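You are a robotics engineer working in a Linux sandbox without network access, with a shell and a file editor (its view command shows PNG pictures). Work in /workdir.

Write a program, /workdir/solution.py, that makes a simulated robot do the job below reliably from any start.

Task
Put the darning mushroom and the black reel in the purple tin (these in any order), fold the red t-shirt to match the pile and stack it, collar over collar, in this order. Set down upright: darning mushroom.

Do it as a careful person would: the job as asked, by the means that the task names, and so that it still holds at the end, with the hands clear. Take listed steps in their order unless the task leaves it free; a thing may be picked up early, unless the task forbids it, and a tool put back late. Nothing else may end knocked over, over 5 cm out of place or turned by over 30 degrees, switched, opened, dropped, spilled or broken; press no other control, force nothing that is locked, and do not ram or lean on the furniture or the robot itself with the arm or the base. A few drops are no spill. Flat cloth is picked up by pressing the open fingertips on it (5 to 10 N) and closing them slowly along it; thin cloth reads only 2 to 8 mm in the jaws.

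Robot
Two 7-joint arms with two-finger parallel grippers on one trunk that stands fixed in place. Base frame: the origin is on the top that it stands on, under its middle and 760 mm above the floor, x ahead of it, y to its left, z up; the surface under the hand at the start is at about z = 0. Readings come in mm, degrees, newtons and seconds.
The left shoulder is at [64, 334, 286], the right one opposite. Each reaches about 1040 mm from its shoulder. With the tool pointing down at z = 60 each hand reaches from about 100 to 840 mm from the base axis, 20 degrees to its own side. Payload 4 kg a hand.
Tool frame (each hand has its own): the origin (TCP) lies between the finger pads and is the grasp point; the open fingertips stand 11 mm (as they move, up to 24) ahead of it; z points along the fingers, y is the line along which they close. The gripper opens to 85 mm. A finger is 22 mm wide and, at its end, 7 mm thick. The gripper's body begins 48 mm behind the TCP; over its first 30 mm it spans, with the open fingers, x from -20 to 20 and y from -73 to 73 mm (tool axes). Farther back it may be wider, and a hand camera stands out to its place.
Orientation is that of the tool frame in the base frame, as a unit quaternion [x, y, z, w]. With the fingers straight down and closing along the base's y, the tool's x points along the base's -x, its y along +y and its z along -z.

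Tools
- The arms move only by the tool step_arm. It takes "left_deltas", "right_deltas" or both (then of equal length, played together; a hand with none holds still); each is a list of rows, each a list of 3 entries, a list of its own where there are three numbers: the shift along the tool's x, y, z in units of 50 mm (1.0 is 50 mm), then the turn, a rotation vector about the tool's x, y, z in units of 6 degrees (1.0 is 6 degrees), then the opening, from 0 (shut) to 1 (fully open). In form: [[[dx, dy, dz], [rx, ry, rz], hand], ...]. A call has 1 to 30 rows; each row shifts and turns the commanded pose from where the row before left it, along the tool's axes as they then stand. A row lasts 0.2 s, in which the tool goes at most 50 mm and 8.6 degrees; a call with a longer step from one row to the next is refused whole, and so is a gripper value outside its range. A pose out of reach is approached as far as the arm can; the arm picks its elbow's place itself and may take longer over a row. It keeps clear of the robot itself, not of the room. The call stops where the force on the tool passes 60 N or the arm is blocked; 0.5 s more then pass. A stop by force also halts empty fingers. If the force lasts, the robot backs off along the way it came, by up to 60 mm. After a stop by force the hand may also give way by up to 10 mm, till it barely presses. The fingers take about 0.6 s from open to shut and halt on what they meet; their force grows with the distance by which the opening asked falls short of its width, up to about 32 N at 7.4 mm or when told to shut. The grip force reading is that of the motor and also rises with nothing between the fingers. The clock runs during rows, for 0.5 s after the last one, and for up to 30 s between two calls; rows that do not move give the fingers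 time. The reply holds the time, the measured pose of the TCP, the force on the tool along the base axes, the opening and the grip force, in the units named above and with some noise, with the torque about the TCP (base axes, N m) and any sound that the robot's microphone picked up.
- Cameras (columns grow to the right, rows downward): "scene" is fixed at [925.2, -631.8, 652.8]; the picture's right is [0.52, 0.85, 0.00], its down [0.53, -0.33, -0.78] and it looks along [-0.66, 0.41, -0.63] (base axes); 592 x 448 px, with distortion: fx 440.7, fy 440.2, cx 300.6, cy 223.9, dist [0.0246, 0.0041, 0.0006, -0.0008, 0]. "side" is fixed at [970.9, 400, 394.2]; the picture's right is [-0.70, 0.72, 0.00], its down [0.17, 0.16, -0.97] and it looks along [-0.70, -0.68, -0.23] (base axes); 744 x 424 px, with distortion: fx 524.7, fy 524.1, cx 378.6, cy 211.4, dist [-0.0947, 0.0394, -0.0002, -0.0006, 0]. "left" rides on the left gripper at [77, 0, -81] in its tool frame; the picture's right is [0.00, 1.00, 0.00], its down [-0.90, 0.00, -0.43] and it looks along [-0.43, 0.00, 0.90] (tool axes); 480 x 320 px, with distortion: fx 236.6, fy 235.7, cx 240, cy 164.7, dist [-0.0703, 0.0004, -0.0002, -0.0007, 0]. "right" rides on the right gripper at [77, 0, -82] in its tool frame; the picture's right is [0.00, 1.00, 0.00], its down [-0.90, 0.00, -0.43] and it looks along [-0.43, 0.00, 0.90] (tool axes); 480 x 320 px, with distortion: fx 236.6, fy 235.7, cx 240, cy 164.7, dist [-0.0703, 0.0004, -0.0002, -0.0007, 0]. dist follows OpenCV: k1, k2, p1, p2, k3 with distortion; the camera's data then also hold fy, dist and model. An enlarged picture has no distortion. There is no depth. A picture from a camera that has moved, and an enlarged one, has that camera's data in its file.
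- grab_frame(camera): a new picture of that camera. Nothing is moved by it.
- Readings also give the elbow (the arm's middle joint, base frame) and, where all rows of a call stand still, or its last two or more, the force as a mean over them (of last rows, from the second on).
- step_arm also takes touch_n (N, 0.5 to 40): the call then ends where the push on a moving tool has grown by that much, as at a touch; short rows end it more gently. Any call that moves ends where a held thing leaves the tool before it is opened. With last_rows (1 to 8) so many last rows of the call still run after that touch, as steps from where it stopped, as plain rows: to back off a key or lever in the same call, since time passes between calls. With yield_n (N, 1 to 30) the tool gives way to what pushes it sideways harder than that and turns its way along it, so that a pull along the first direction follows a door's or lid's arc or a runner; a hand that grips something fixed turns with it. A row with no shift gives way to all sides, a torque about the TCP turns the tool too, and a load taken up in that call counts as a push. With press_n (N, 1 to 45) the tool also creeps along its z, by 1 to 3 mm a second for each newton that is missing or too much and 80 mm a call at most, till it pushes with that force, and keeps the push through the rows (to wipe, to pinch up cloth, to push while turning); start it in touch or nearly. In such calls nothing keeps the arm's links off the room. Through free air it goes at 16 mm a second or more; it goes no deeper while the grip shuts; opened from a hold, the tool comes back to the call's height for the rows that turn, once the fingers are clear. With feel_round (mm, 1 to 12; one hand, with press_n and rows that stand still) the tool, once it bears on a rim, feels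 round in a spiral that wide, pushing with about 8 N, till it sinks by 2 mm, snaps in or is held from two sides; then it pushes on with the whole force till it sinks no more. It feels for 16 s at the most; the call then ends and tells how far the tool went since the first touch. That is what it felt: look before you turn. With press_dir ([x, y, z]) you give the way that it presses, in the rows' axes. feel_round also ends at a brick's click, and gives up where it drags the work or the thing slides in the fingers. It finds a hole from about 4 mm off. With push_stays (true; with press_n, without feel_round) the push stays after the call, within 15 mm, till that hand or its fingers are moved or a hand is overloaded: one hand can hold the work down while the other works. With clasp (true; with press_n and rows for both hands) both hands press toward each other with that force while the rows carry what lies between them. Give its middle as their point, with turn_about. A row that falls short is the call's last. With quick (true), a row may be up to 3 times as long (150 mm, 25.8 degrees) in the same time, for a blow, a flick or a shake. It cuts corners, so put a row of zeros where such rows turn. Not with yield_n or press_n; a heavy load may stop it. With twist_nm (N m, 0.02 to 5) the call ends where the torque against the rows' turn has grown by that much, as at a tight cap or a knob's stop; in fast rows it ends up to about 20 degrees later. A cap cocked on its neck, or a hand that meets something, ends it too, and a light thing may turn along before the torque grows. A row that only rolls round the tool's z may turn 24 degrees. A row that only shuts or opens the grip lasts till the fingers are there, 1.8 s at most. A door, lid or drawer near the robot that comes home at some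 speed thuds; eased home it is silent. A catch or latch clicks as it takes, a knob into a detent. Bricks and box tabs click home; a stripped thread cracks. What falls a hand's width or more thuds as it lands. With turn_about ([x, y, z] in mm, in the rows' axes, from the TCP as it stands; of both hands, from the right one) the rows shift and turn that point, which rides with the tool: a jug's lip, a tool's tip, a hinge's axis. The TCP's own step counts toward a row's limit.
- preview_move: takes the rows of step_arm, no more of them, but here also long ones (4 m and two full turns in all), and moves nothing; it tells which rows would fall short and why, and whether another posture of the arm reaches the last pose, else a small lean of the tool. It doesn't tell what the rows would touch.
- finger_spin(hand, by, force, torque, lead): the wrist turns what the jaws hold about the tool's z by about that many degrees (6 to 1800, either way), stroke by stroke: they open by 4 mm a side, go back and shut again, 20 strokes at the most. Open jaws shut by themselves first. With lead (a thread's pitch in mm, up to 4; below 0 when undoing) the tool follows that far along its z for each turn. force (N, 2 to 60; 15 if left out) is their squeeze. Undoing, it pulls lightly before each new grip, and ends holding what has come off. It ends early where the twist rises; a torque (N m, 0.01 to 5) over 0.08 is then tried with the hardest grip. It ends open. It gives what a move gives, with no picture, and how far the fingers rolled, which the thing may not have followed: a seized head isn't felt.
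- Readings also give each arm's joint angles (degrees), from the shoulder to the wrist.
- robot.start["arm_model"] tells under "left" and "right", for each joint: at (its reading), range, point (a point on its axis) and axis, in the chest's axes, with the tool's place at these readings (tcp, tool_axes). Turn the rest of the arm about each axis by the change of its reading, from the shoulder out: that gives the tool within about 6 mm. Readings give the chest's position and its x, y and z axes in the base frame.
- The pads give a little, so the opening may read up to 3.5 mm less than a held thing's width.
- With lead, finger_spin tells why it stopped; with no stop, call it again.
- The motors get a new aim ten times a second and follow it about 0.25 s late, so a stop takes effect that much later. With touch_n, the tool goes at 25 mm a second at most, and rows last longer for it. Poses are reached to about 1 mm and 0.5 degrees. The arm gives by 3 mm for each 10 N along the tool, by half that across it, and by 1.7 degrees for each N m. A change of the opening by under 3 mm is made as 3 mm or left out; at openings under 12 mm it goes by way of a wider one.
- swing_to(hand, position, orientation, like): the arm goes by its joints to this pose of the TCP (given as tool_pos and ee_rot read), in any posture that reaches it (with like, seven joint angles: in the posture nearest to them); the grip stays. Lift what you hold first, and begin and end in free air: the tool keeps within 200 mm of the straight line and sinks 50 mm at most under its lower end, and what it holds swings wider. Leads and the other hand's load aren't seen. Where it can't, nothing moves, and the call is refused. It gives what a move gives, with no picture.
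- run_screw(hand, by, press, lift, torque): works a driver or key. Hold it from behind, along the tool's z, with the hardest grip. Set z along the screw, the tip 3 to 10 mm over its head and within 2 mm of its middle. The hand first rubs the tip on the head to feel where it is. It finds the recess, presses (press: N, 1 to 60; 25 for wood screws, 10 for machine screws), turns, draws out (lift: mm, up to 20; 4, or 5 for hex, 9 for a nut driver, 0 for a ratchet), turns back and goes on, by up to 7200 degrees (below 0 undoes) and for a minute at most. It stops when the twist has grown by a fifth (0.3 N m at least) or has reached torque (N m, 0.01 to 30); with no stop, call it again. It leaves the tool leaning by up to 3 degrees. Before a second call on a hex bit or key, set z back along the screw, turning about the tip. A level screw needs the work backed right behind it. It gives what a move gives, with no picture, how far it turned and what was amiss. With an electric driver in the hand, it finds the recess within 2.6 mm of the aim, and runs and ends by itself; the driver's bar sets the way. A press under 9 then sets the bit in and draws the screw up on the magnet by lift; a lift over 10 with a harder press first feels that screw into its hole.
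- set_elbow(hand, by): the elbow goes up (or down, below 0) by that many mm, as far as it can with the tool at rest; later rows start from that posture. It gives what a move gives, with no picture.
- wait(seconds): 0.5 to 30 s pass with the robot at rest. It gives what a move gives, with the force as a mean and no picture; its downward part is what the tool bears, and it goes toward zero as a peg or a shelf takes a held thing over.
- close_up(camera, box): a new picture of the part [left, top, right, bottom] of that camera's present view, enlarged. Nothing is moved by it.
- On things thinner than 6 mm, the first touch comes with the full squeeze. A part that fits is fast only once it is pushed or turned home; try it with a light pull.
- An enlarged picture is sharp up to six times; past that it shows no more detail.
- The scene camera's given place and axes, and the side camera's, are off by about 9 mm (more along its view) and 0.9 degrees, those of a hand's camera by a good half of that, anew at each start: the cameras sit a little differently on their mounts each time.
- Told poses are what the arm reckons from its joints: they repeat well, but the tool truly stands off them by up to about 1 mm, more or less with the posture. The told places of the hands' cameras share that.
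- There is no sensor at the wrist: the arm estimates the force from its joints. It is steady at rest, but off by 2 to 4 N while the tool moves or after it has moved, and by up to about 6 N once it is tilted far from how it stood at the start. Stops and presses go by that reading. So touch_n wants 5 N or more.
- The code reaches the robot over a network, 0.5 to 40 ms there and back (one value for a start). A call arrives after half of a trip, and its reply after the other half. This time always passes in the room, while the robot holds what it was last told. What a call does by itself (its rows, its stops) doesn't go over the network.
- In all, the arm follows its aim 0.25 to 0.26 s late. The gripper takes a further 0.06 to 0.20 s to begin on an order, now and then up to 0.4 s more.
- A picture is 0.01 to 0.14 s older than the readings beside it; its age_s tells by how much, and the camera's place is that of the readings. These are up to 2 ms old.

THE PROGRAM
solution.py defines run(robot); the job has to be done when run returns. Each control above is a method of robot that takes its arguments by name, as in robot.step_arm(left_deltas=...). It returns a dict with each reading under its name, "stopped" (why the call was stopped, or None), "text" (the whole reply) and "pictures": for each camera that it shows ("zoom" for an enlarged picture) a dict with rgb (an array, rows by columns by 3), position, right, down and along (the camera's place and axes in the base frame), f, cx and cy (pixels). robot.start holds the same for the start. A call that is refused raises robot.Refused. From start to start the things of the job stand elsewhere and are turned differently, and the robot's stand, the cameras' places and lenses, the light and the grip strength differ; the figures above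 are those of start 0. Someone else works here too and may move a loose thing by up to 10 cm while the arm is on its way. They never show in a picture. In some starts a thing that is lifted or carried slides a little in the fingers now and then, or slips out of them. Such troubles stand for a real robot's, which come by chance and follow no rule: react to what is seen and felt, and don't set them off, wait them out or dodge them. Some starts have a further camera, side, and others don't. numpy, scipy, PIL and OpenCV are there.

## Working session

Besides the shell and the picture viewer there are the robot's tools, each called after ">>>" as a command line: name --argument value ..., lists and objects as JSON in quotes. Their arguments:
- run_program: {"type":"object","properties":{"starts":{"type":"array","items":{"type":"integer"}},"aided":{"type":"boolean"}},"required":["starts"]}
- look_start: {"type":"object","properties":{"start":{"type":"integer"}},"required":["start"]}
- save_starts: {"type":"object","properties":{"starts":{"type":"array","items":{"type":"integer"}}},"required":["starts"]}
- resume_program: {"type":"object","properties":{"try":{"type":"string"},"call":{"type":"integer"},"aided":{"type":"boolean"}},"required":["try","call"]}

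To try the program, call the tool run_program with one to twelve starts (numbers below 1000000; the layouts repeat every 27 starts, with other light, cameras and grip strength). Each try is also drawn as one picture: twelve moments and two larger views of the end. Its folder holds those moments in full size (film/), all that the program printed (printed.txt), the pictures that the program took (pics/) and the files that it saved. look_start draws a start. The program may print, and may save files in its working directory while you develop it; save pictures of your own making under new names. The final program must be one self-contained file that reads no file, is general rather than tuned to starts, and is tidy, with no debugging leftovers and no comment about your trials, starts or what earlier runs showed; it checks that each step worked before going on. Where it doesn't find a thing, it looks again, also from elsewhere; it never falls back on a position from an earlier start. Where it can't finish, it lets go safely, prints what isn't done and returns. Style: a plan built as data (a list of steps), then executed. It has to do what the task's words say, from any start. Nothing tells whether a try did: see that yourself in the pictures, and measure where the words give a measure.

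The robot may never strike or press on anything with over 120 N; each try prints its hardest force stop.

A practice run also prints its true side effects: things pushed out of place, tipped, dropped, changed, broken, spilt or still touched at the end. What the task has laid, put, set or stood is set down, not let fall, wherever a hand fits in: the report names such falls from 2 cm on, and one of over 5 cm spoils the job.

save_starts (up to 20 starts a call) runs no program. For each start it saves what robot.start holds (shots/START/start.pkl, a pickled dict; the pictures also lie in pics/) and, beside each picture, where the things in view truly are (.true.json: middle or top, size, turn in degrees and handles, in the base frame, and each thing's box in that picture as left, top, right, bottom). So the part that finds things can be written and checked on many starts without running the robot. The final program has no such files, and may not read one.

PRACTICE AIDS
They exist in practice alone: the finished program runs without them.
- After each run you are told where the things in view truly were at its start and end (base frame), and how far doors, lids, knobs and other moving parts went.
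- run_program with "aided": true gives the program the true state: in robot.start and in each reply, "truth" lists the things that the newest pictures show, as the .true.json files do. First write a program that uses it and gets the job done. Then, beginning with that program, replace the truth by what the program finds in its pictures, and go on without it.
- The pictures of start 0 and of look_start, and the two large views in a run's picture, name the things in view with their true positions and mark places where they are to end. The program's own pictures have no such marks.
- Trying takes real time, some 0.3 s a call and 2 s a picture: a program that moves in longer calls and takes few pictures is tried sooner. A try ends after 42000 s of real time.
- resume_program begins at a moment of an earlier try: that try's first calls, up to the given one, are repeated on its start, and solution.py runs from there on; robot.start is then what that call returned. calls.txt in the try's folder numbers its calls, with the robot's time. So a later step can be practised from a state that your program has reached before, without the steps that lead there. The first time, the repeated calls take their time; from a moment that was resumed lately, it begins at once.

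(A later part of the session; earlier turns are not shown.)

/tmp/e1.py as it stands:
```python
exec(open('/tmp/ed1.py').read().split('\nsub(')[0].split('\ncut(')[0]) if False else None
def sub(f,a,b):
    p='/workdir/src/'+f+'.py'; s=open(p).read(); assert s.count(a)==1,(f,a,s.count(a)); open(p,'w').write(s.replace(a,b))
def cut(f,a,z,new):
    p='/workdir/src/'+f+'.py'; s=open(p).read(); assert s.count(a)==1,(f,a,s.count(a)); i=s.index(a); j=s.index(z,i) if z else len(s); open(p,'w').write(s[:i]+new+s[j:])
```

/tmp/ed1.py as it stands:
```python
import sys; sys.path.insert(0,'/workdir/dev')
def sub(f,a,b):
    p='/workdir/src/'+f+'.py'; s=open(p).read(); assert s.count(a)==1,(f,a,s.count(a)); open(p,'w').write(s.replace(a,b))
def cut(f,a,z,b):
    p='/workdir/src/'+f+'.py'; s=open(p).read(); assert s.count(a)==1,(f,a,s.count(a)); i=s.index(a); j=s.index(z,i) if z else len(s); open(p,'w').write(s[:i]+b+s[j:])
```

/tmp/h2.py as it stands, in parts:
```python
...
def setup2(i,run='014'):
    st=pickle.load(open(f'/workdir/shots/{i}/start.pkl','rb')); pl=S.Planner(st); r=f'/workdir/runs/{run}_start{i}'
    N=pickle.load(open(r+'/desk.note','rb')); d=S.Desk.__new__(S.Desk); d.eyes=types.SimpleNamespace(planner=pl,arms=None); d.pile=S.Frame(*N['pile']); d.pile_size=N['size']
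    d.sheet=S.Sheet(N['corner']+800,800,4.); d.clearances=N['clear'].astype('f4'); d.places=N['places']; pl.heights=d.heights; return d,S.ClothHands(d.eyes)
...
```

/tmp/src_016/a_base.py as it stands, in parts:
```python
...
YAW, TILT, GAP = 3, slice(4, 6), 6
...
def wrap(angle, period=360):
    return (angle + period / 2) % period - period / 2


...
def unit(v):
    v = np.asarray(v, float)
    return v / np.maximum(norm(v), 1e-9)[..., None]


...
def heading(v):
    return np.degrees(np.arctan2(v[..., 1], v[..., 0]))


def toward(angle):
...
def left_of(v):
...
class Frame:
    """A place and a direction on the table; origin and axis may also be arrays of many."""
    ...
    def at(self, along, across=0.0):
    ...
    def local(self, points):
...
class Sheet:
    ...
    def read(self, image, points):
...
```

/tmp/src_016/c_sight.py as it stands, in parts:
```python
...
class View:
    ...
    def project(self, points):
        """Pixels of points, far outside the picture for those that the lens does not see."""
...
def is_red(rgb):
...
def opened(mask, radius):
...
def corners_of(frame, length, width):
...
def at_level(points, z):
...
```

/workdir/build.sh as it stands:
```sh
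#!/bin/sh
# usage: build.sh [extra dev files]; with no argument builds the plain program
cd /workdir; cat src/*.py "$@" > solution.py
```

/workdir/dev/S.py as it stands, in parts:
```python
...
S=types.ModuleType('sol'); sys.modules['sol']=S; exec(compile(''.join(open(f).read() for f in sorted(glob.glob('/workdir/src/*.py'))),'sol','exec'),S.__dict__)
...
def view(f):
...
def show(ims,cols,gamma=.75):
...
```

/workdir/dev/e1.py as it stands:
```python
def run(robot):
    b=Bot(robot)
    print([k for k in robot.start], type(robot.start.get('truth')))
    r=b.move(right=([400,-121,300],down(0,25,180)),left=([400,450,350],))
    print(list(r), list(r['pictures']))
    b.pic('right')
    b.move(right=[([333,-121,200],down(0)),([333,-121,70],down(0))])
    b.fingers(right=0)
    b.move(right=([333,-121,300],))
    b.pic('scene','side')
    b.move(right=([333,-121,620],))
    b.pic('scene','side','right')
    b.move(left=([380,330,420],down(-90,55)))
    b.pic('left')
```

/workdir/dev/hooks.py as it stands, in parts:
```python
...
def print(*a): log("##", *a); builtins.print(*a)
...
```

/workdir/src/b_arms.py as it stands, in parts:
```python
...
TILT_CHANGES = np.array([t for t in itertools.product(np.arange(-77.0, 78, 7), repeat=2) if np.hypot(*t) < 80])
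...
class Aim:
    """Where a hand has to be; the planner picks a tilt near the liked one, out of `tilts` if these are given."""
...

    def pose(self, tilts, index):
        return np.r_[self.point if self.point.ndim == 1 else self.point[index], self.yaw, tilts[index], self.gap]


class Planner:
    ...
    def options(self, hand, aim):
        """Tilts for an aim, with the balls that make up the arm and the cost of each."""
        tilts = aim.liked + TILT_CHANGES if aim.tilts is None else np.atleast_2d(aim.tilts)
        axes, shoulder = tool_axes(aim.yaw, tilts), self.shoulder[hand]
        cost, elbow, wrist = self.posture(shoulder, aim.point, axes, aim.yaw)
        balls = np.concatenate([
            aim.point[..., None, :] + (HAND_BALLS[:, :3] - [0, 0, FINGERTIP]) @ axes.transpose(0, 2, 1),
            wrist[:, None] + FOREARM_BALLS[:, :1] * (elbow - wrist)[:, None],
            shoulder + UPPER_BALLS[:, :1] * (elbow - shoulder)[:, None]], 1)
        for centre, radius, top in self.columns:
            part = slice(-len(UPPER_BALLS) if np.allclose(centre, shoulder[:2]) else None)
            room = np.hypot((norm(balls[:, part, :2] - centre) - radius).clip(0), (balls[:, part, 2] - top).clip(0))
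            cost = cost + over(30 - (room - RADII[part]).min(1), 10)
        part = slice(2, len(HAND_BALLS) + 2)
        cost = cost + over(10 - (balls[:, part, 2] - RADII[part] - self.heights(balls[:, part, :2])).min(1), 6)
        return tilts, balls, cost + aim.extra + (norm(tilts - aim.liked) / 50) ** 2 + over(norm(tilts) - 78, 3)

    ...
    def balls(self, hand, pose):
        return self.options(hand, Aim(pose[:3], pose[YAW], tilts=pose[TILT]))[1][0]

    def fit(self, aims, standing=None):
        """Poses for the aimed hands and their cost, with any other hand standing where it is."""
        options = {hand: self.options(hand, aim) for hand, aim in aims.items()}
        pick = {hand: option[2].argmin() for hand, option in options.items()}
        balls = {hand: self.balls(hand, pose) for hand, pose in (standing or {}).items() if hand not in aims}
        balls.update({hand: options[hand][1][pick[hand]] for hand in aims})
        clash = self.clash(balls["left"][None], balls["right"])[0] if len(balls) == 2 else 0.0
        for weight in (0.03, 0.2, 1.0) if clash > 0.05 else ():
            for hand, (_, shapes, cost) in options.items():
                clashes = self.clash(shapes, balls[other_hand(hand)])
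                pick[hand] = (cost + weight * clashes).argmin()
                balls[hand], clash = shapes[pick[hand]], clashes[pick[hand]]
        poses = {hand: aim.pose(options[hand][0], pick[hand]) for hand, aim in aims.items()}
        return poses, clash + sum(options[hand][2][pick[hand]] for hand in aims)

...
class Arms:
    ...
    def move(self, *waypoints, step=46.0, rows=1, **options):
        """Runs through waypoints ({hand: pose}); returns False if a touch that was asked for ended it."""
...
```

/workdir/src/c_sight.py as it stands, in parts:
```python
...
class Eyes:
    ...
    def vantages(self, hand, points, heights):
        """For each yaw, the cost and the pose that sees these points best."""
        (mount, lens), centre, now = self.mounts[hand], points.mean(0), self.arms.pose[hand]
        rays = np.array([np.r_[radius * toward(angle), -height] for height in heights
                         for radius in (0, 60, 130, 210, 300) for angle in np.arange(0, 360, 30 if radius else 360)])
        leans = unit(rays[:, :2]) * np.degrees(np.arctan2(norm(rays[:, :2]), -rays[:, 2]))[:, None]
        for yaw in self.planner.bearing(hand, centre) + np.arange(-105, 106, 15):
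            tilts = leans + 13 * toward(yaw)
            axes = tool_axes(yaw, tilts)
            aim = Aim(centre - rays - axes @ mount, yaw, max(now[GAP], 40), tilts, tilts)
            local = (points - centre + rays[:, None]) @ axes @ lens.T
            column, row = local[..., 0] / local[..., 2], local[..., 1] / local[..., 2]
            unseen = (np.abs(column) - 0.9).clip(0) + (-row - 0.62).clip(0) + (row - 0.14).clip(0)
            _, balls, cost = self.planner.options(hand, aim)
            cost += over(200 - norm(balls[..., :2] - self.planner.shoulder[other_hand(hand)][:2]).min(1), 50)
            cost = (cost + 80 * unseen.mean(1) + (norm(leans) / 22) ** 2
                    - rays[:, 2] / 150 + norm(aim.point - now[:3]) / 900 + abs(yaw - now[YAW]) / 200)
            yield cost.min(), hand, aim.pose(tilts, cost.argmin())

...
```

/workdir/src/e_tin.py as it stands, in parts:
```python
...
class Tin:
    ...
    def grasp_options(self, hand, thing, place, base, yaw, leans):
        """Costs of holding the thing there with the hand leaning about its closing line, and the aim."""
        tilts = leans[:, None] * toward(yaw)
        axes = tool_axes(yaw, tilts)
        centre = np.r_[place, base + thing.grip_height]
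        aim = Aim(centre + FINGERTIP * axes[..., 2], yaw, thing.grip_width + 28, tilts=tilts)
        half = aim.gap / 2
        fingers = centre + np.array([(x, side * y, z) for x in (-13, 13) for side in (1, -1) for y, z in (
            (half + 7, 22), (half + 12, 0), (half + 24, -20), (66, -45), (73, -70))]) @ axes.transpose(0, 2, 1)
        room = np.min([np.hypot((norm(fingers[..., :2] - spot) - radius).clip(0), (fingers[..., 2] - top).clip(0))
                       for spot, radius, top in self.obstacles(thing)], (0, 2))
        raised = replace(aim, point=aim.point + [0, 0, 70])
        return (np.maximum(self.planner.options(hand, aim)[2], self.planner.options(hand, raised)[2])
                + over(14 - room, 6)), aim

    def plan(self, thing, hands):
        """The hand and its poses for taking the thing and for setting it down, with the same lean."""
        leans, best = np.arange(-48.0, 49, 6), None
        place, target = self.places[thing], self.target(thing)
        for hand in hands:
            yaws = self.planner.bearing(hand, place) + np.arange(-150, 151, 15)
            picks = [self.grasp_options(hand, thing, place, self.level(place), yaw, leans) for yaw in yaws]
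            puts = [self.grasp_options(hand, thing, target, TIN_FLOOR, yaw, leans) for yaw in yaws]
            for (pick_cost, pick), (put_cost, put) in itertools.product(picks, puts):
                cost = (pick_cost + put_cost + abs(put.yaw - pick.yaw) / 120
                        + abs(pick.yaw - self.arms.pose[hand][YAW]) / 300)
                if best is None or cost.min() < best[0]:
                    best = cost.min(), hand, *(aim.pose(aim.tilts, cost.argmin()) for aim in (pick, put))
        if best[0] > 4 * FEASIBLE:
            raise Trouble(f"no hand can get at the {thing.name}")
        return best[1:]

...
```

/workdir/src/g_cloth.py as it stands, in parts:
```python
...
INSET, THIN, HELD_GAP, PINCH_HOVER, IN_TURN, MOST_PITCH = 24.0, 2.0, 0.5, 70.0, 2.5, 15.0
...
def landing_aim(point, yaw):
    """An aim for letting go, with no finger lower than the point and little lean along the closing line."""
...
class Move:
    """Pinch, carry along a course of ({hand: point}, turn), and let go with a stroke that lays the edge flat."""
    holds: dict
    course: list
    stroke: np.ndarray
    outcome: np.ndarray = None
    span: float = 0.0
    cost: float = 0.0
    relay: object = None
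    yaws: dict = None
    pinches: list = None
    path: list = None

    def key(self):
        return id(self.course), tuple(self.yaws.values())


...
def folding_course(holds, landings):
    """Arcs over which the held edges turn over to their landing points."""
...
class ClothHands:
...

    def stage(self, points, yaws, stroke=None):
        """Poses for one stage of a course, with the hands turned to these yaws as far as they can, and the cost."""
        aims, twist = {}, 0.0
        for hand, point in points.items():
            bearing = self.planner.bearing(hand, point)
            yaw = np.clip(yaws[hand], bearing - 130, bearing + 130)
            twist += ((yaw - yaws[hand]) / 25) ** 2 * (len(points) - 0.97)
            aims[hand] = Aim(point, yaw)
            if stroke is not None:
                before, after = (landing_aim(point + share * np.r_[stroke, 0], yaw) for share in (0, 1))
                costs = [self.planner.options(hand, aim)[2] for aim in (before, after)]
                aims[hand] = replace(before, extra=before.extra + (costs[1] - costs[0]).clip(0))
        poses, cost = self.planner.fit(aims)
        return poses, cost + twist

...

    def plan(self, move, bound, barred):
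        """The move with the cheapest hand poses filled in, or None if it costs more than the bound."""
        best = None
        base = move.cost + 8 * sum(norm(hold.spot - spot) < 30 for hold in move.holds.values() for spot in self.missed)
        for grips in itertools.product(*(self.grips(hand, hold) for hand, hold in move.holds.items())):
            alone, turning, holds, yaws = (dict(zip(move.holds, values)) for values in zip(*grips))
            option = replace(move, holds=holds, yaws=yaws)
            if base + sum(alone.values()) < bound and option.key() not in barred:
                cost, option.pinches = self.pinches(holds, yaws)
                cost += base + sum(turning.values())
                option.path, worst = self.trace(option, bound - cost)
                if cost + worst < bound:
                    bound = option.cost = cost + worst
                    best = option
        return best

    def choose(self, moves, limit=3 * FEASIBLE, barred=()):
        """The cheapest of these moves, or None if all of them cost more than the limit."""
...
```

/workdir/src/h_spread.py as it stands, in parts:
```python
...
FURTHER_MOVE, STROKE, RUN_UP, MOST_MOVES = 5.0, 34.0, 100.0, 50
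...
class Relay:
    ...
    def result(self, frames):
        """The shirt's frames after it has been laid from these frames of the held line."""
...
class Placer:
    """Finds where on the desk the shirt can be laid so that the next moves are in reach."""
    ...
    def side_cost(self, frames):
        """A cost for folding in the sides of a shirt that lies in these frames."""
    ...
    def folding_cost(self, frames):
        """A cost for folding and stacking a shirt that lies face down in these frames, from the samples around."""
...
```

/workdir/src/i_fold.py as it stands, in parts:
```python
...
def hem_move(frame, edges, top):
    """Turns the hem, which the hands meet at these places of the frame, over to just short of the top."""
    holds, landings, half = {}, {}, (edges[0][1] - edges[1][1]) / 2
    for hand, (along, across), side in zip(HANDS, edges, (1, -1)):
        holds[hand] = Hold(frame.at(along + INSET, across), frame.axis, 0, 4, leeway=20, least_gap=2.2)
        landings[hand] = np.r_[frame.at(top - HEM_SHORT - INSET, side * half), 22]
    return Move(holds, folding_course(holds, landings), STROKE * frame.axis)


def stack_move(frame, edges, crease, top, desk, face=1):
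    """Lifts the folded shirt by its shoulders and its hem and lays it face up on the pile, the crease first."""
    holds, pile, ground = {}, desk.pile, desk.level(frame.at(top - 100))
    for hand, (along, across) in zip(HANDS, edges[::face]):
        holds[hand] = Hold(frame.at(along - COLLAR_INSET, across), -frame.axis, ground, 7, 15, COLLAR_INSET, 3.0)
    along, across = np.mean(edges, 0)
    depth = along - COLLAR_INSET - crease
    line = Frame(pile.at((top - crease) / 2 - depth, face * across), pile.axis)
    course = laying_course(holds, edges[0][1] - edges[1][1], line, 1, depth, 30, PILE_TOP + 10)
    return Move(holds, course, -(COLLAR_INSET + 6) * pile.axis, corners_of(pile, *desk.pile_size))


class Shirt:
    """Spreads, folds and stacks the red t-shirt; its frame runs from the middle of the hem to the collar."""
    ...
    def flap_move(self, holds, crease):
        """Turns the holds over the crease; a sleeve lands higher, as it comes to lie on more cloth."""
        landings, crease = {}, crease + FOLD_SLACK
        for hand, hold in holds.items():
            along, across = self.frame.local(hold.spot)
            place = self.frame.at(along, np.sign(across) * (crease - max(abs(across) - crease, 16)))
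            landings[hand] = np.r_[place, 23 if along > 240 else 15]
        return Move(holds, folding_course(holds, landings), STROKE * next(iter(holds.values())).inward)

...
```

```bash
cd /workdir; cp -r src /tmp/src_022; cat > /tmp/p1.py <<'EOF'
exec(open('/tmp/e1.py').read())
sub('b_arms','''    def pose(self, tilts, index):
        return np.r_[self.point if self.point.ndim == 1 else self.point[index], self.yaw, tilts[index], self.gap]
''','''    def choices(self):
        return self.liked + TILT_CHANGES if self.tilts is None else np.atleast_2d(self.tilts)

    def leans(self):
        """How far each choice leans about the fingers' closing line."""
        return self.choices() @ toward(self.yaw)

    def steadied(self, pose, weight):
        """The aim with a cost for leaning otherwise than in this pose."""
        return replace(self, extra=self.extra + weight * (self.leans() - pose[TILT] @ toward(pose[YAW])) ** 2)

    def pose(self, index):
        point = self.point if self.point.ndim == 1 else self.point[index]
        return np.r_[point, self.yaw, self.choices()[index], self.gap]
''')
sub('b_arms','''        """Tilts for an aim, with the balls that make up the arm and the cost of each."""
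        tilts = aim.liked + TILT_CHANGES if aim.tilts is None else np.atleast_2d(aim.tilts)
''','''        """For each tilt that an aim leaves to choose, the balls that make up the arm and the cost."""
        tilts = aim.choices()
''')
sub('b_arms','return tilts, balls, cost + aim.extra','return balls, cost + aim.extra')
sub('b_arms','tilts=pose[TILT]))[1][0]','tilts=pose[TILT]))[0][0]')
sub('b_arms','pick = {hand: option[2].argmin() for hand, option in options.items()}','pick = {hand: cost.argmin() for hand, (_, cost) in options.items()}')
sub('b_arms','options[hand][1][pick[hand]] for hand in aims})','options[hand][0][pick[hand]] for hand in aims})')
sub('b_arms','for hand, (_, shapes, cost) in options.items():','for hand, (shapes, cost) in options.items():')
sub('b_arms','aim.pose(options[hand][0], pick[hand])','aim.pose(pick[hand])')
sub('b_arms','sum(options[hand][2][pick[hand]] for hand in aims)','sum(options[hand][1][pick[hand]] for hand in aims)')
sub('c_sight','_, balls, cost = self.planner.options(hand, aim)','balls, cost = self.planner.options(hand, aim)')
sub('c_sight','aim.pose(tilts, cost.argmin())','aim.pose(cost.argmin())')
sub('e_tin','self.planner.options(hand, aim)[2], self.planner.options(hand, raised)[2]','self.planner.options(hand, aim)[1], self.planner.options(hand, raised)[1]')
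sub('e_tin','aim.pose(aim.tilts, cost.argmin())','aim.pose(cost.argmin())')
sub('g_cloth','''    """Pinch, carry along a course of ({hand: point}, turn), and let go with a stroke that lays the edge flat."""
''','''    """Pinch, carry along a course of ({hand: point}, turn), and let go with a stroke that lays the edge flat.

    A hand that changes its lean twists the cloth in it; `steadiness` is the weight given to avoiding that.
    """
''')
sub('g_cloth','''    relay: object = None
''','''    relay: object = None
    steadiness: float = 0.0
''')
cut('g_cloth','    def stage(self, points','    def plan(self, move','''    def stage(self, move, points, turn, last):
        """Poses for one stage of a course, with the hands turned as far as they can, and the cost."""
        aims, twist = {}, 0.0
        pinches = {hand: poses[hand] for hands, poses in move.pinches for hand in hands}
        for hand, point in points.items():
            bearing, wanted = self.planner.bearing(hand, point), move.yaws[hand] + turn
            yaw = np.clip(wanted, bearing - 130, bearing + 130)
            twist += ((yaw - wanted) / 25) ** 2 * (len(points) - 0.97)
            aim = Aim(point, yaw)
            if last:
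                before, after = (landing_aim(point + share * np.r_[move.stroke, 0], yaw) for share in (0, 1))
                costs = [self.planner.options(hand, landing)[1] for landing in (before, after)]
                aim = replace(before, extra=before.extra + (costs[1] - costs[0]).clip(0))
            aims[hand] = aim.steadied(pinches[hand], move.steadiness)
        poses, cost = self.planner.fit(aims)
        return poses, cost + twist

    def trace(self, move, bound=np.inf):
        """Poses along a move's course and their worst cost; gives up once that passes the bound."""
        path, worst = [], 0.0
        for points, turn in reversed(move.course):
            if worst < bound:
                poses, cost = self.stage(move, points, turn, not path)
                path, worst = [poses] + path, max(worst, cost)
        return path, worst

    def pinch_aim(self, move, hand):
        """The aim for a hold, which favours the leans that the hand can still have where it lets go."""
        aim, (points, turn) = move.holds[hand].aim(move.yaws[hand]), move.course[-1]
        landing = landing_aim(points[hand], move.yaws[hand] + turn)
        changes = aim.leans()[:, None] - landing.leans()
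        costs = (self.planner.options(hand, landing)[1] + move.steadiness * changes ** 2).min(1)
        return replace(aim, extra=costs - costs.min())

    def pinches(self, move):
        """The cost and the list of (hands, poses) for taking the holds at once or, where it is tight, in turn."""
        holds, aims = move.holds, {hand: self.pinch_aim(move, hand) for hand in move.holds}
        poses, cost = self.planner.fit(aims)
        options = [(cost, [(list(holds), poses)])]
        for one, two in itertools.permutations(holds, 2) if cost > IN_TURN + 1 else ():
            waiting = Aim(np.r_[holds[two].spot, holds[two].ground + PINCH_HOVER + 20], move.yaws[two], holds[two].gap)
            first, first_cost = self.planner.fit({one: aims[one], two: waiting})
            holding = Aim(np.r_[holds[one].spot, holds[one].ground + 26], move.yaws[one])
            second, cost = self.planner.fit({two: aims[two], one: holding.steadied(first[one], move.steadiness / 4)})
            options.append((IN_TURN + first_cost + cost, [([one], first), ([two], second)]))
        return min(options, key=lambda option: option[0])

''')
sub('g_cloth','self.pinches(holds, yaws)','self.pinches(option)')
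sub('i_fold','return Move(holds, folding_course(holds, landings), STROKE * frame.axis)','return Move(holds, folding_course(holds, landings), STROKE * frame.axis, steadiness=0.005)')
sub('i_fold','corners_of(pile, *desk.pile_size))\n\n\nclass','corners_of(pile, *desk.pile_size), steadiness=0.012)\n\n\nclass')
sub('i_fold','STROKE * next(iter(holds.values())).inward)','STROKE * next(iter(holds.values())).inward, steadiness=0.002)')
EOF
python3 /tmp/p1.py; ./build.sh; grep -n "options(" dev/*.py | head; cat dev/t_place.py | head -20; cat dev/S.py
cat > /tmp/h4.py <<'EOF'
import sys; sys.path.insert(0,'/tmp'); from h2 import *
for i in map(int,sys.argv[1:]):
    d,H=setup2(i); t=time.time(); P=S.Placer(d,H); print('start',i,'cpu',round(time.time()-t),'least',round(P.least_cost,1))
    a0=S.heading(d.pile.axis); I=lambda v:np.rint(v).astype(int).tolist(); D=lambda p:I(d.pile.local(p)+[404,280]); A=lambda v:I(S.wrap(S.heading(v)-a0))
    L=lambda p:int(round(p[S.TILT]@S.toward(p[S.YAW])))
    def c(m):
        if not m: return None
        return f"cost {m.cost:.1f} n{len(m.pinches)} "+' '.join(f"{h[0]}:{L(ps[h])}->{[L(p[h]) for p in m.path]}" for hs,ps in m.pinches for h in hs)
    R=P.rankings
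    for r in sorted([r for r in P.relays if r.finishes],key=lambda r:R[r][0][0])[:2]:
      for k,fr in R[r][:2]:
        res=r.result(fr)
        print('  ',' '.join(f'{n[0]}{s:+d}' for n,s in r.pair),'f%+d'%r.face,'rank %.1f'%k,'shirt',D(res.origin),A(res.axis),'quick %.1f'%P.folding_cost(res),'side %.1f'%P.side_cost(res))
        print('       hem',c(H.choose([S.hem_move(res,[(0,73),(0,-73)],440)],99)));print('       stack',c(H.choose([S.stack_move(res,[(433,63),(433,-63)],212,440,d)],99)))
EOF
ls runs | grep 014; python3 /tmp/h4.py 1 0 11
```

```text
dev/hooks.py:7:np.set_printoptions(precision=0, suppress=True, linewidth=250)
dev/kin.py:28:    np.set_printoptions(precision=1,suppress=True)
dev/short.py:4:np.set_printoptions(precision=0,suppress=True,linewidth=200)
dev/t_col.py:3:np.set_printoptions(precision=2,suppress=True,linewidth=200)
# t_place.py START: placement costs on the real desk map of run 011 (pictures re-used)
import sys,os,types,time; sys.path.insert(0,'/workdir/dev')
from S import *
def setup(i,run='011'):
    st=pickle.load(open(f'/workdir/shots/{i}/start.pkl','rb')); pl=S.Planner(st); r=f'/workdir/runs/{run}_start{i}'
    N=pickle.load(open(r+'/desk.note','rb')); views=[view(f) for f in sorted(glob.glob(r+'/p00[0-6]_*.pkl')) if f.split('_')[-1][:-4] in S.HANDS and ('desk' in f or 'pile' in f)]
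    d=S.Desk.__new__(S.Desk); d.eyes=types.SimpleNamespace(planner=pl,arms=None); d.pile=S.Frame(*N['pile']); d.pile_size=N['size']
    t=[T['purple tin'] for T in (view(f).T for f in sorted(glob.glob(r+'/p0[01]*_things_*.pkl'))) if 'purple tin' in T][0]; d.tin=types.SimpleNamespace(frame=S.Frame(np.array(t['centre'][:2]),S.toward(t['yaw'])))
    d.sheet=S.Sheet(N['corner']+800,800,4.); free=d.free_ground(views); d.clearances=d.sheet.distance(~free&(d.overhang(d.sheet.points)<-10)); d.places=d.sheet.points[::6,::6][free[::6,::6]]
    pl.heights=d.heights; H=S.ClothHands(d.eyes); return d,H,views
if __name__=='__main__':
  ims=[]
  for i in map(int,sys.argv[1:]):
    d,H,views=setup(i); t=time.time(); P=S.Placer(d,H); print('start',i,'cpu',round(time.time()-t),'least',round(P.least_cost,1))
    a0=S.heading(d.pile.axis); I=lambda v:np.rint(v).astype(int).tolist(); D=lambda p:I(d.pile.local(p)+[404,280]); A=lambda v:I(S.wrap(S.heading(v)-a0))
    def parts(fr):
        c=lambda m:m and round(m.cost,1)
        return f"crowd {max(d.crowding(fr.at(u,s*v),-5) for s in(1,-1) for u,v in ((10,150),(325,225),(430,75))):.1f} side {P.side_cost(fr):.1f} hem {c(H.choose([S.hem_move(fr,(0,0),440)],99))} stack {c(H.choose([S.stack_move(fr,(433,433),212,440,d)],99))}"
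    for c,fr in sorted(P.samples,key=lambda s:s[0]+P.side_cost(s[1]))[:5]: print('  sample',D(fr.origin),A(fr.axis),parts(fr))
    u,w=np.meshgrid(np.arange(-450,250,1.5),np.arange(-800,200,1.5),indexing='ij'); G=d.pile.at(u[...,None],w[...,None])
import sys,glob,types,pickle,os,numpy as np,cv2
from PIL import Image
S=types.ModuleType('sol'); sys.modules['sol']=S; exec(compile(''.join(open(f).read() for f in sorted(glob.glob('/workdir/src/*.py'))),'sol','exec'),S.__dict__)
_pl={}; WB=True; CAL=not os.environ.get('NOCAL'); OFF=pickle.load(open('/workdir/dev/offsets.pkl','rb'))
def view(f):
    p=pickle.load(open(f,'rb')); cam=f[:-4].split('_')[-1].lstrip('z'); st=int(f.split('start')[1].split('/')[0]); gp=f'/workdir/shots/{st}/start.pkl'
    v=S.View(p,p['gains'] if 'gains' in p else S.white_gains(pickle.load(open(gp,'rb'))['pictures'][cam]['rgb']) if os.path.exists(gp) and WB else 1.)
    if cam in S.HANDS and 'pose' in p and CAL: v.position+=S.axes_of(p['pose'][cam])@p.get('offset',OFF.get((st,cam),np.zeros(3)))
    v.T={}; v.p=p; v.name=f.split('start')[1].replace('.pkl','')
    for t in p.get('truth') or []:
        if 'centre' in t: v.T[t['name']]=t
    cam=f[:-4].split('_')[-1]; cam=cam[1:] if cam[0]=='z' else cam; v.cam=cam; v.zoom=f[:-4].split('_')[-1][0]=='z'
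    if 'pose' in p:
        i=int(f.split('start')[1].split('/')[0])%27
        if i not in _pl: _pl[i]=S.Planner(pickle.load(open(f'/workdir/shots/{i}/start.pkl','rb')))
        for h,pose in p['pose'].items():
            first=len(S.HAND_BALLS)*(h==cam); v.hide_balls(_pl[i].balls(h,pose)[first:],S.RADII[first:])
            if h==cam: v.hide_fingers(pose)
    return v
def show(ims,cols,gamma=.75):
    ims=list(ims)
    while len(ims)%cols: ims.append(ims[0]*0)
    im=np.vstack([np.hstack(ims[i:i+cols]) for i in range(0,len(ims),cols)]).clip(0,255); Image.fromarray((255*(im/255.)**gamma).astype('u1')).save('/workdir/view/a.png')
def label(im,t,y=12): im=np.ascontiguousarray(im); cv2.putText(im,t,(2,y),0,.38,(255,255,0),1); return im
014_start0
014_start1
014_start10
014_start11
014_start16
014_start2
014_start21
014_start3
014_start4
014_start5
014_start6
014_start7
start 1 cpu 72 least 15.8
   c+1 h+1 f+1 rank 0.0 shirt [124, -213] 32 quick 9.6 side 0.2
       hem cost 8.7 n1 l:-18->[-15, -15, -15, -15, -18] r:-42->[-41, -41, -41, -41, -42]
       stack cost 1.9 n1 l:-12->[-12, -14, -14, -14, -14, -12] r:-18->[-19, -19, -19, -15, -18, -18]
   c+1 h+1 f+1 rank 5.1 shirt [154, -300] 62 quick 19.1 side 0.6
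       hem cost 15.3 n1 l:-30->[-26, -26, -26, -26, -18] r:-42->[-36, -36, -36, -36, -42]
       stack cost 4.2 n1 l:-6->[-5, -7, -6, -6, -7, 0] r:-36->[-35, -34, -36, -36, -38, -36]
   h+1 h-1 f+1 rank 1.3 shirt [106, -53] -22 quick 14.2 side 0.5
       hem cost 17.4 n2 l:0->[-10, -16, 3, 3, -24] r:-18->[-11, -19, -17, -17, -6]
       stack cost 1.6 n1 l:-18->[-17, -14, -14, -14, -14, -18] r:-12->[-12, -12, -13, -12, -13, -12]
   h+1 h-1 f+1 rank 4.0 shirt [124, -219] 28 quick 10.3 side 0.5
       hem cost 10.1 n1 l:-24->[-21, -21, -21, -21, -18] r:-42->[-41, -41, -41, -41, -42]
       stack cost 1.6 n1 l:-12->[-12, -14, -14, -14, -14, -12] r:-18->[-18, -19, -19, -15, -18, -18]
start 0 cpu 83 least 18.5
   h+1 h-1 f+1 rank 0.0 shirt [21, 6] -17 quick 14.5 side 0.1
       hem cost 2.5 n1 l:30->[31, 31, 31, 31, 30] r:0->[0, 0, 0, 0, 0]
       stack cost 14.5 n1 l:-36->[-35, -35, -36, -35, -35, -42] r:18->[18, 16, 15, 15, 15, 18]
   h+1 h-1 f+1 rank 1.9 shirt [31, -122] 3 quick 15.6 side 0.2
       hem cost 6.3 n1 l:42->[41, 37, 37, 37, 42] r:6->[5, 5, 5, 5, 12]
       stack cost 14.0 n1 l:-36->[-35, -35, -36, -35, -35, -30] r:12->[13, 12, 12, 12, 12, 12]
   h+1 c+1 f+1 rank 13.2 shirt [389, 22] -123 quick 30.5 side 0.5
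       hem None
       stack None
   h+1 c+1 f+1 rank 15.2 shirt [384, 76] -113 quick 30.6 side 0.6
       hem None
       stack None
start 11 cpu 39 least 17.8
   h+1 h-1 f+1 rank 0.0 shirt [103, -97] -4 quick 12.3 side 0.3
       hem cost 9.7 n1 l:-24->[-21, -22, -22, -22, -24] r:-42->[-42, -42, -42, -42, -36]
       stack cost 2.1 n1 l:-24->[-21, -21, -21, -21, -21, -18] r:-6->[-7, -7, -7, -7, -7, -6]
   h+1 h-1 f+1 rank 10.6 shirt [108, -21] -14 quick 25.7 side 0.9
       hem cost 50.0 n2 l:18->[22, 16, 17, 17, 42] r:-42->[-40, -36, -39, -39, -36]
       stack cost 4.2 n1 l:-36->[-35, -35, -35, -35, -34, -36] r:0->[0, 1, 0, 0, 0, 0]
   c-1 h-1 f+1 rank 7.2 shirt [85, -97] -8 quick 12.6 side 0.3
       hem cost 10.9 n1 l:-24->[-20, -22, -22, -22, -24] r:-42->[-42, -42, -42, -42, -36]
       stack cost 2.9 n1 l:-30->[-29, -28, -28, -28, -28, -24] r:0->[0, 1, 0, 0, 0, 0]
   c-1 h-1 f+1 rank 16.4 shirt [128, -361] 52 quick 30.3 side 0.3
       hem None
       stack cost 3.3 n1 l:18->[15, 21, 14, 14, 21, 18] r:-24->[-24, -21, -21, -21, -21, -24]
```

```bash
cd /workdir; cat > /tmp/h5.py <<'EOF'
import sys; sys.path.insert(0,'/tmp'); from h2 import *
from dataclasses import replace
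i=int(sys.argv[1]); d,H=setup2(i,'016')
a0=S.heading(d.pile.axis); I=lambda v:np.rint(v).astype(int).tolist()
P=S.Placer.__new__(S.Placer); P.desk,P.hands,P.planner=d,H,H.planner
def L(p,ax): return int(round(p[S.TILT]@S.toward(p[S.YAW])*np.sign(S.toward(p[S.YAW])@S.left_of(ax))))
def c(m,ax,ax2):
    if not m: return None
    return f"cost {m.cost:.1f} n{len(m.pinches)} "+' '.join(f"{h[0]}:{L(ps[h],ax)}->{[L(p[h],ax) for p in m.path]}" for hs,ps in m.pinches for h in hs)+' stages '+str([round(float(H.stage(m,p,t,k==len(m.course)-1)[1]),1) for k,(p,t) in enumerate(m.course)])
for spec in sys.argv[2:]:
    x,y,a=map(float,spec.split(',')); fr=S.Frame(d.pile.at(x-404,y-280),S.toward(a0+a)); print(spec,'side %.1f'%P.side_cost(fr))
    for k in (1,.3,0):
        for m in (S.hem_move(fr,[(0,73),(0,-73)],440),S.stack_move(fr,[(433,63),(433,-63)],212,440,d)):
            print('   ',k,c(H.choose([replace(m,steadiness=m.steadiness*k)],99),fr.axis,d.pile.axis))
EOF
python3 /tmp/h5.py 13 37,-51,-6 21,6,-17 60,-20,-15 80,0,-20
```

```text
37,-51,-6 side 0.2
    1 cost 3.1 n1 l:-36->[-34, -35, -35, -30, -36] r:0->[0, 0, 0, 1, -6] stages [0.5, 0.5, 0.5, 0.6, 1.8]
    1 cost 13.6 n1 l:-36->[-36, -34, -39, -35, -35, -36] r:-24->[-24, -20, -25, -20, -25, -18] stages [3.2, 1.7, 2.9, 3.5, 4.5, 7.2]
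    0.3 cost 2.7 n1 l:-36->[-30, -30, -30, -30, -36] r:0->[0, 0, 0, 1, -6] stages [0.4, 0.4, 0.4, 0.5, 1.7]
    0.3 cost 10.5 n1 l:-36->[-35, -31, -31, -35, -35, -30] r:-18->[-16, -15, -16, -16, -16, -12] stages [3.0, 1.4, 2.3, 3.2, 4.3, 6.2]
    0 cost 2.2 n1 l:-36->[-30, -25, -25, -30, -36] r:0->[0, 5, 5, 1, -6] stages [0.4, 0.3, 0.3, 0.4, 1.7]
    0 cost 6.5 n1 l:-42->[-22, -16, -10, -8, -7, -12] r:-24->[-4, -10, 5, 5, 5, 6] stages [1.1, 0.5, 0.6, 1.1, 1.7, 2.5]
21,6,-17 side 0.1
    1 cost 9.8 n1 l:-24->[-22, -22, -25, -23, -30] r:24->[20, 20, 19, 17, 0] stages [0.5, 0.5, 0.6, 1.1, 4.4]
    1 cost 13.0 n1 l:-36->[-35, -34, -36, -35, -35, -36] r:-18->[-18, -20, -15, -15, -15, -18] stages [2.3, 1.7, 2.4, 3.4, 4.4, 6.8]
    0.3 cost 6.3 n1 l:-24->[-22, -22, -25, -23, -30] r:24->[20, 20, 19, 9, -6] stages [0.4, 0.4, 0.5, 0.8, 2.3]
    0.3 cost 10.1 n1 l:-36->[-35, -31, -36, -35, -35, -36] r:-18->[-14, -20, -15, -15, -15, -12] stages [2.3, 1.6, 2.4, 3.3, 4.3, 6.6]
    0 cost 3.3 n1 l:-24->[-22, -22, -28, -31, -36] r:24->[5, 5, 0, 0, -12] stages [0.2, 0.2, 0.3, 0.4, 0.7]
    0 cost 4.2 n1 l:-48->[-21, -24, -19, -20, -16, -6] r:-18->[13, -10, 15, 10, 10, 30] stages [0.4, 0.6, 0.3, 0.4, 0.4, 0.4]
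60,-20,-15 side 0.2
    1 cost 4.5 n1 l:-30->[-29, -29, -29, -29, -36] r:6->[6, 6, 6, 2, 0] stages [0.4, 0.4, 0.4, 0.5, 2.9]
    1 cost 18.0 n1 l:-42->[-42, -41, -41, -41, -42, -42] r:-24->[-25, -25, -22, -22, -22, -18] stages [2.5, 1.8, 2.7, 3.6, 4.7, 7.6]
    0.3 cost 3.6 n1 l:-30->[-25, -25, -29, -29, -36] r:6->[6, 6, 6, 2, -12] stages [0.3, 0.3, 0.4, 0.4, 2.4]
    0.3 cost 13.5 n1 l:-42->[-36, -38, -36, -35, -42, -42] r:-24->[-21, -25, -22, -22, -22, -18] stages [2.4, 1.7, 2.6, 3.5, 4.6, 7.3]
    0 cost 2.3 n1 l:-24->[-22, -25, -31, -29, -36] r:18->[10, 6, 0, 2, -12] stages [0.2, 0.3, 0.4, 0.4, 1.9]
    0 cost 8.4 n1 l:-42->[-15, -13, -15, -8, -7, -12] r:-24->[-7, -6, 3, 6, 6, 6] stages [1.9, 1.1, 1.8, 2.7, 3.6, 4.7]
80,0,-20 side 1.1
    1 cost 5.9 n1 l:-30->[-28, -28, -28, -28, -36] r:6->[6, 6, 6, 6, 0] stages [0.4, 0.4, 0.4, 0.6, 3.7]
    1 cost 22.5 n1 l:-42->[-43, -41, -41, -41, -42, -42] r:-24->[-25, -25, -22, -22, -22, -18] stages [2.1, 1.8, 2.7, 3.6, 4.7, 7.6]
    0.3 cost 4.5 n1 l:-30->[-25, -25, -28, -28, -42] r:6->[6, 6, 6, 6, -18] stages [0.3, 0.3, 0.4, 0.6, 3.0]
    0.3 cost 18.0 n1 l:-42->[-36, -38, -36, -35, -42, -42] r:-24->[-20, -25, -22, -22, -22, -18] stages [2.0, 1.7, 2.6, 3.5, 4.6, 7.3]
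    0 cost 2.7 n1 l:-24->[-22, -22, -28, -34, -48] r:18->[9, 9, 6, 0, -24] stages [0.2, 0.2, 0.4, 0.6, 2.3]
    0 cost 9.6 n1 l:-54->[-31, -29, -19, -19, -19, -6] r:-24->[-6, -15, 3, 3, 3, 30] stages [0.5, 0.6, 0.3, 0.3, 0.3, 0.4]
```

```bash
cd /workdir; cat > /tmp/h6.py <<'EOF'
import sys; sys.path.insert(0,'/workdir/dev')
from S import *
ims=[]
for f in ['021_start13/p036_start_scene','022_start13/p026_start_scene','022_start13/p030_start_scene','020_start13/p021_start_scene']:
    v=view('/workdir/runs/'+f+'.pkl'); left,right=(v.p['pose'][h][:3] for h in S.HANDS); print(f,left,right)
    line=S.Frame((left+right)[:2]/2,S.unit((left-right)[:2])); im=v.rgb.clip(0,255).astype('u1').copy(); red=S.opened(S.is_red(v.rgb),1); im[red]=(255,0,255)
    n=[]
    for w,t,low in ((250,110,left[2]-185),(400,600,0)):
        box=np.concatenate([S.at_level(S.corners_of(line,w,t),z) for z in (low,left[2]+40)])
        hull=cv2.convexHull(v.project(box).astype(np.int32)); cv2.polylines(im,[hull],True,(0,255,0))
        n.append((red&(cv2.fillConvexPoly(np.zeros(red.shape,'u1'),hull,1)>0)).sum())
    print(n); ims.append(im)
show(ims,2,1)
EOF
python3 /tmp/h6.py
```

```text
021_start13/p036_start_scene [ 646.97502179 -229.2504818    68.02147862] [ 755.02045152 -335.68415566   64.87166023]
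[np.int64(2926), np.int64(3687)]
022_start13/p026_start_scene [631.02064634 -95.80148694 253.27628684] [ 717.26478949 -188.01131447  252.23671539]
[np.int64(6880), np.int64(6880)]
022_start13/p030_start_scene [631.02064634 -95.80148694 253.27628684] [ 717.26478949 -188.01131447  252.23671539]
[np.int64(5740), np.int64(5740)]
020_start13/p021_start_scene [ 419.98169256 -407.98942435   74.35904369] [ 510.12475315 -522.24305417   81.98286628]
[np.int64(5717), np.int64(12228)]
```

View /workdir/view/a.png

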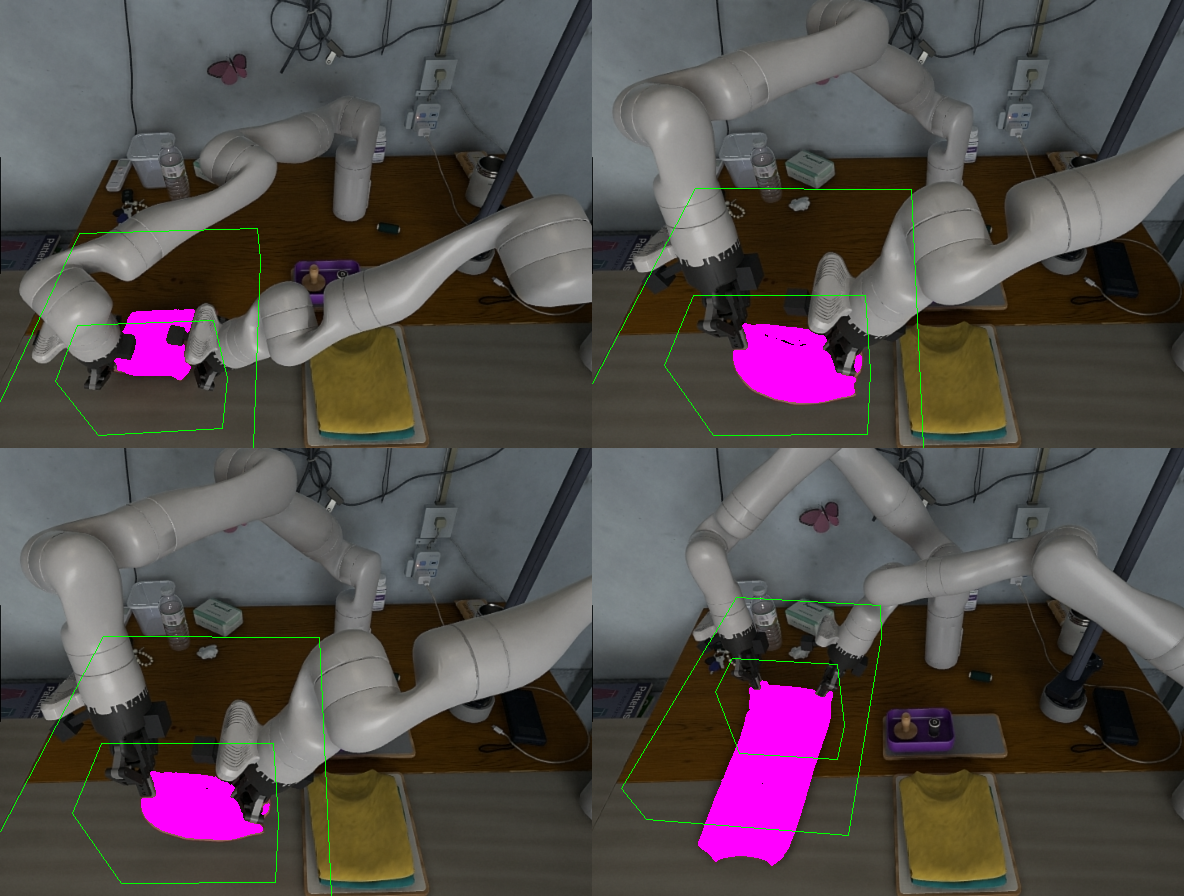

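```bash
cd /workdir; for r in 016_start13 019_start13 020_start13 021_start13; do echo == $r; grep -E "^(TIPS shut|STEP|RESULT|PINCH|##|FOLDED|LOOK)" runs/$r/log.txt | tail -32 | cut -c1-200; done
```

```text
== 016_start13
STEP fold_side 1
LOOK p063_look_left.pkl t=224.6 wall=3014 spread 0.92 truth [[521, -618, 6], [313, -376, 7], [530, -161, 1], [794, -458, 1], [746, -237, 2]] 0.93 29.0
PINCH {'right': (3, 0.5)}
PINCH {'left': (3, 0.5)}
LOOK p073_look_right.pkl t=268.5 wall=3667 spread 0.70 truth [[521, -618, 6], [400, -469, 23], [656, -323, 12], [794, -458, 1], [746, -237, 2]] 0.71 30.0
STEP fold_side -1
LOOK p077_look_right.pkl t=273.8 wall=3689 spread 0.71 truth [[521, -618, 6], [400, -469, 23], [656, -323, 12], [794, -458, 1], [746, -237, 2]] 0.71 30.0
PINCH {'right': (3, 0.5)}
LOOK p083_look_left.pkl t=301.2 wall=4099 spread 0.54 truth [[466, -559, 18], [400, -469, 23], [653, -321, 8], [675, -312, 31], [746, -238, 2]] 0.55 43.0
PINCH {'right': (3, 0.5)}
LOOK p091_look_right.pkl t=334.9 wall=4541 spread 0.53 truth [[454, -549, 10], [401, -473, 23], [653, -321, 8], [674, -312, 31], [746, -238, 2]] 0.54 42.0
STEP fold_hem
LOOK p094_look_right.pkl t=340.4 wall=4561 spread 0.52 truth [[454, -549, 10], [401, -473, 23], [653, -321, 8], [674, -312, 31], [746, -238, 2]] 0.54 42.0
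FOLDED 430 [[-1, -99], [439, 95]] pile [[-394, -468], [48, -232]] area 788 ridges 0.6
PINCH {'left': (3, 2.2), 'right': (3, 2.2)}
LOOK p104_look_right.pkl t=368.5 wall=5093 spread 0.27 truth [[786, -272, 6], [711, -204, 7], [652, -322, 7], [674, -309, 28], [744, -239, 2]] 0.28 39.0
FOLDED 223 [[219, -102], [439, 101]] pile [[-177, -468], [42, -262]] area 402 ridges 0.62
STEP stack
LOOK p108_look_right.pkl t=376.2 wall=5122 spread 0.27 truth [[786, -272, 6], [711, -204, 7], [652, -322, 7], [674, -309, 28], [744, -239, 2]] 0.28 39.0
FOLDED 227 [[220, -97], [437, 100]] pile [[-189, -468], [38, -259]] area 402 ridges 0.57
PINCH {'left': (8, 5.0)}
PINCH {'right': (8, 5.0)}
LOOK p118_look_left.pkl t=425.9 wall=6751 spread 0.26 truth [[398, -120, 70], [352, -36, 76], [475, 41, 69], [477, 21, 56], [384, -51, 61]] 0.27 96.0
FOLDED 227 [[229, -103], [451, 98]] pile [[-124, -98], [97, 103]] area 397 ridges 0.62
PINCH {'left': (8, 5.0), 'right': (8, 5.0)}
## stack the shirt on the pile: the cloth does not come into the fingers
STEP stack
LOOK p125_look_right.pkl t=469.1 wall=7807 spread 0.26 truth [[405, -107, 68], [361, -31, 72], [487, 55, 70], [488, 34, 56], [399, -41, 56]] 0.28 94.0
FOLDED 227 [[208, -109], [430, 96]] pile [[-104, -96], [119, 109]] area 393 ridges 0.61
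LOOK p128_look_right.pkl t=473.8 wall=7825 spread 0.26 truth [[405, -107, 68], [361, -31, 72], [487, 55, 70], [488, 34, 56], [399, -41, 56]] 0.28 94.0
FOLDED 229 [[201, -99], [426, 98]] pile [[-104, -95], [119, 109]] area 393 ridges 0.61
## all steps are done
== 019_start13
LOOK p004_look_right.pkl t=345.8 wall=2646 spread 0.52 truth [[454, -549, 10], [401, -473, 23], [653, -321, 8], [674, -312, 31], [746, -238, 2]] 0.54 42.0
FOLDED 430 [[1, -97], [438, 97]] pile [[-393, -467], [48, -232]] area 788 ridges 0.6
## True
LOOK p047_look_left.pkl t=399.9 wall=3811 spread 0.28 truth [[423, -95, 52], [310, 31, 10], [447, 61, 70], [553, -26, 44], [369, -81, 82]] 0.31 98.0
RESULT [[-128, -107], [97, 132]]
== 020_start13
STEP fold_hem
LOOK p004_look_right.pkl t=345.9 wall=34 spread 0.52 truth [[454, -549, 10], [401, -473, 23], [653, -321, 8], [674, -312, 31], [746, -238, 2]] 0.54 42.0
FOLDED 430 [[1, -97], [438, 97]] pile [[-393, -467], [48, -232]] area 788 ridges 0.6
LOOK p045_look_right.pkl t=391.1 wall=841 spread 0.27 truth [[779, -271, 6], [712, -201, 8], [651, -323, 7], [673, -311, 28], [744, -240, 2]] 0.28 38.0
FOLDED 223 [[217, -100], [435, 102]] pile [[-179, -465], [45, -258]] area 407 ridges 0.61
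LOOK p047_look_right.pkl t=398.0 wall=867 spread 0.27 truth [[779, -271, 6], [712, -201, 8], [651, -323, 7], [673, -311, 28], [744, -240, 2]] 0.28 38.0
FOLDED 223 [[219, -100], [435, 99]] pile [[-179, -465], [45, -258]] area 405 ridges 0.61
LOOK p085_look_left.pkl t=434.8 wall=1888 spread 0.29 truth [[427, -100, 68], [365, -16, 72], [528, 199, -84], [591, 99, -75], [551, 96, -167]] 0.38 75.0
RESULT [[-95, -101], [146, 105]]
== 021_start13
LOOK p004_look_right.pkl t=345.8 wall=28 spread 0.52 truth [[454, -549, 10], [401, -473, 23], [653, -321, 8], [674, -312, 31], [746, -238, 2]] 0.54 42.0
FOLDED 430 [[1, -97], [437, 97]] pile [[-394, -467], [47, -232]] area 788 ridges 0.6
LOOK p019_look_right.pkl t=381.7 wall=533 spread 0.27 truth [[764, -276, 6], [702, -216, 16], [650, -323, 7], [670, -310, 28], [743, -241, 2]] 0.29 37.0
FOLDED 223 [[213, -100], [433, 104]] pile [[-184, -467], [45, -258]] area 412 ridges 0.64
```

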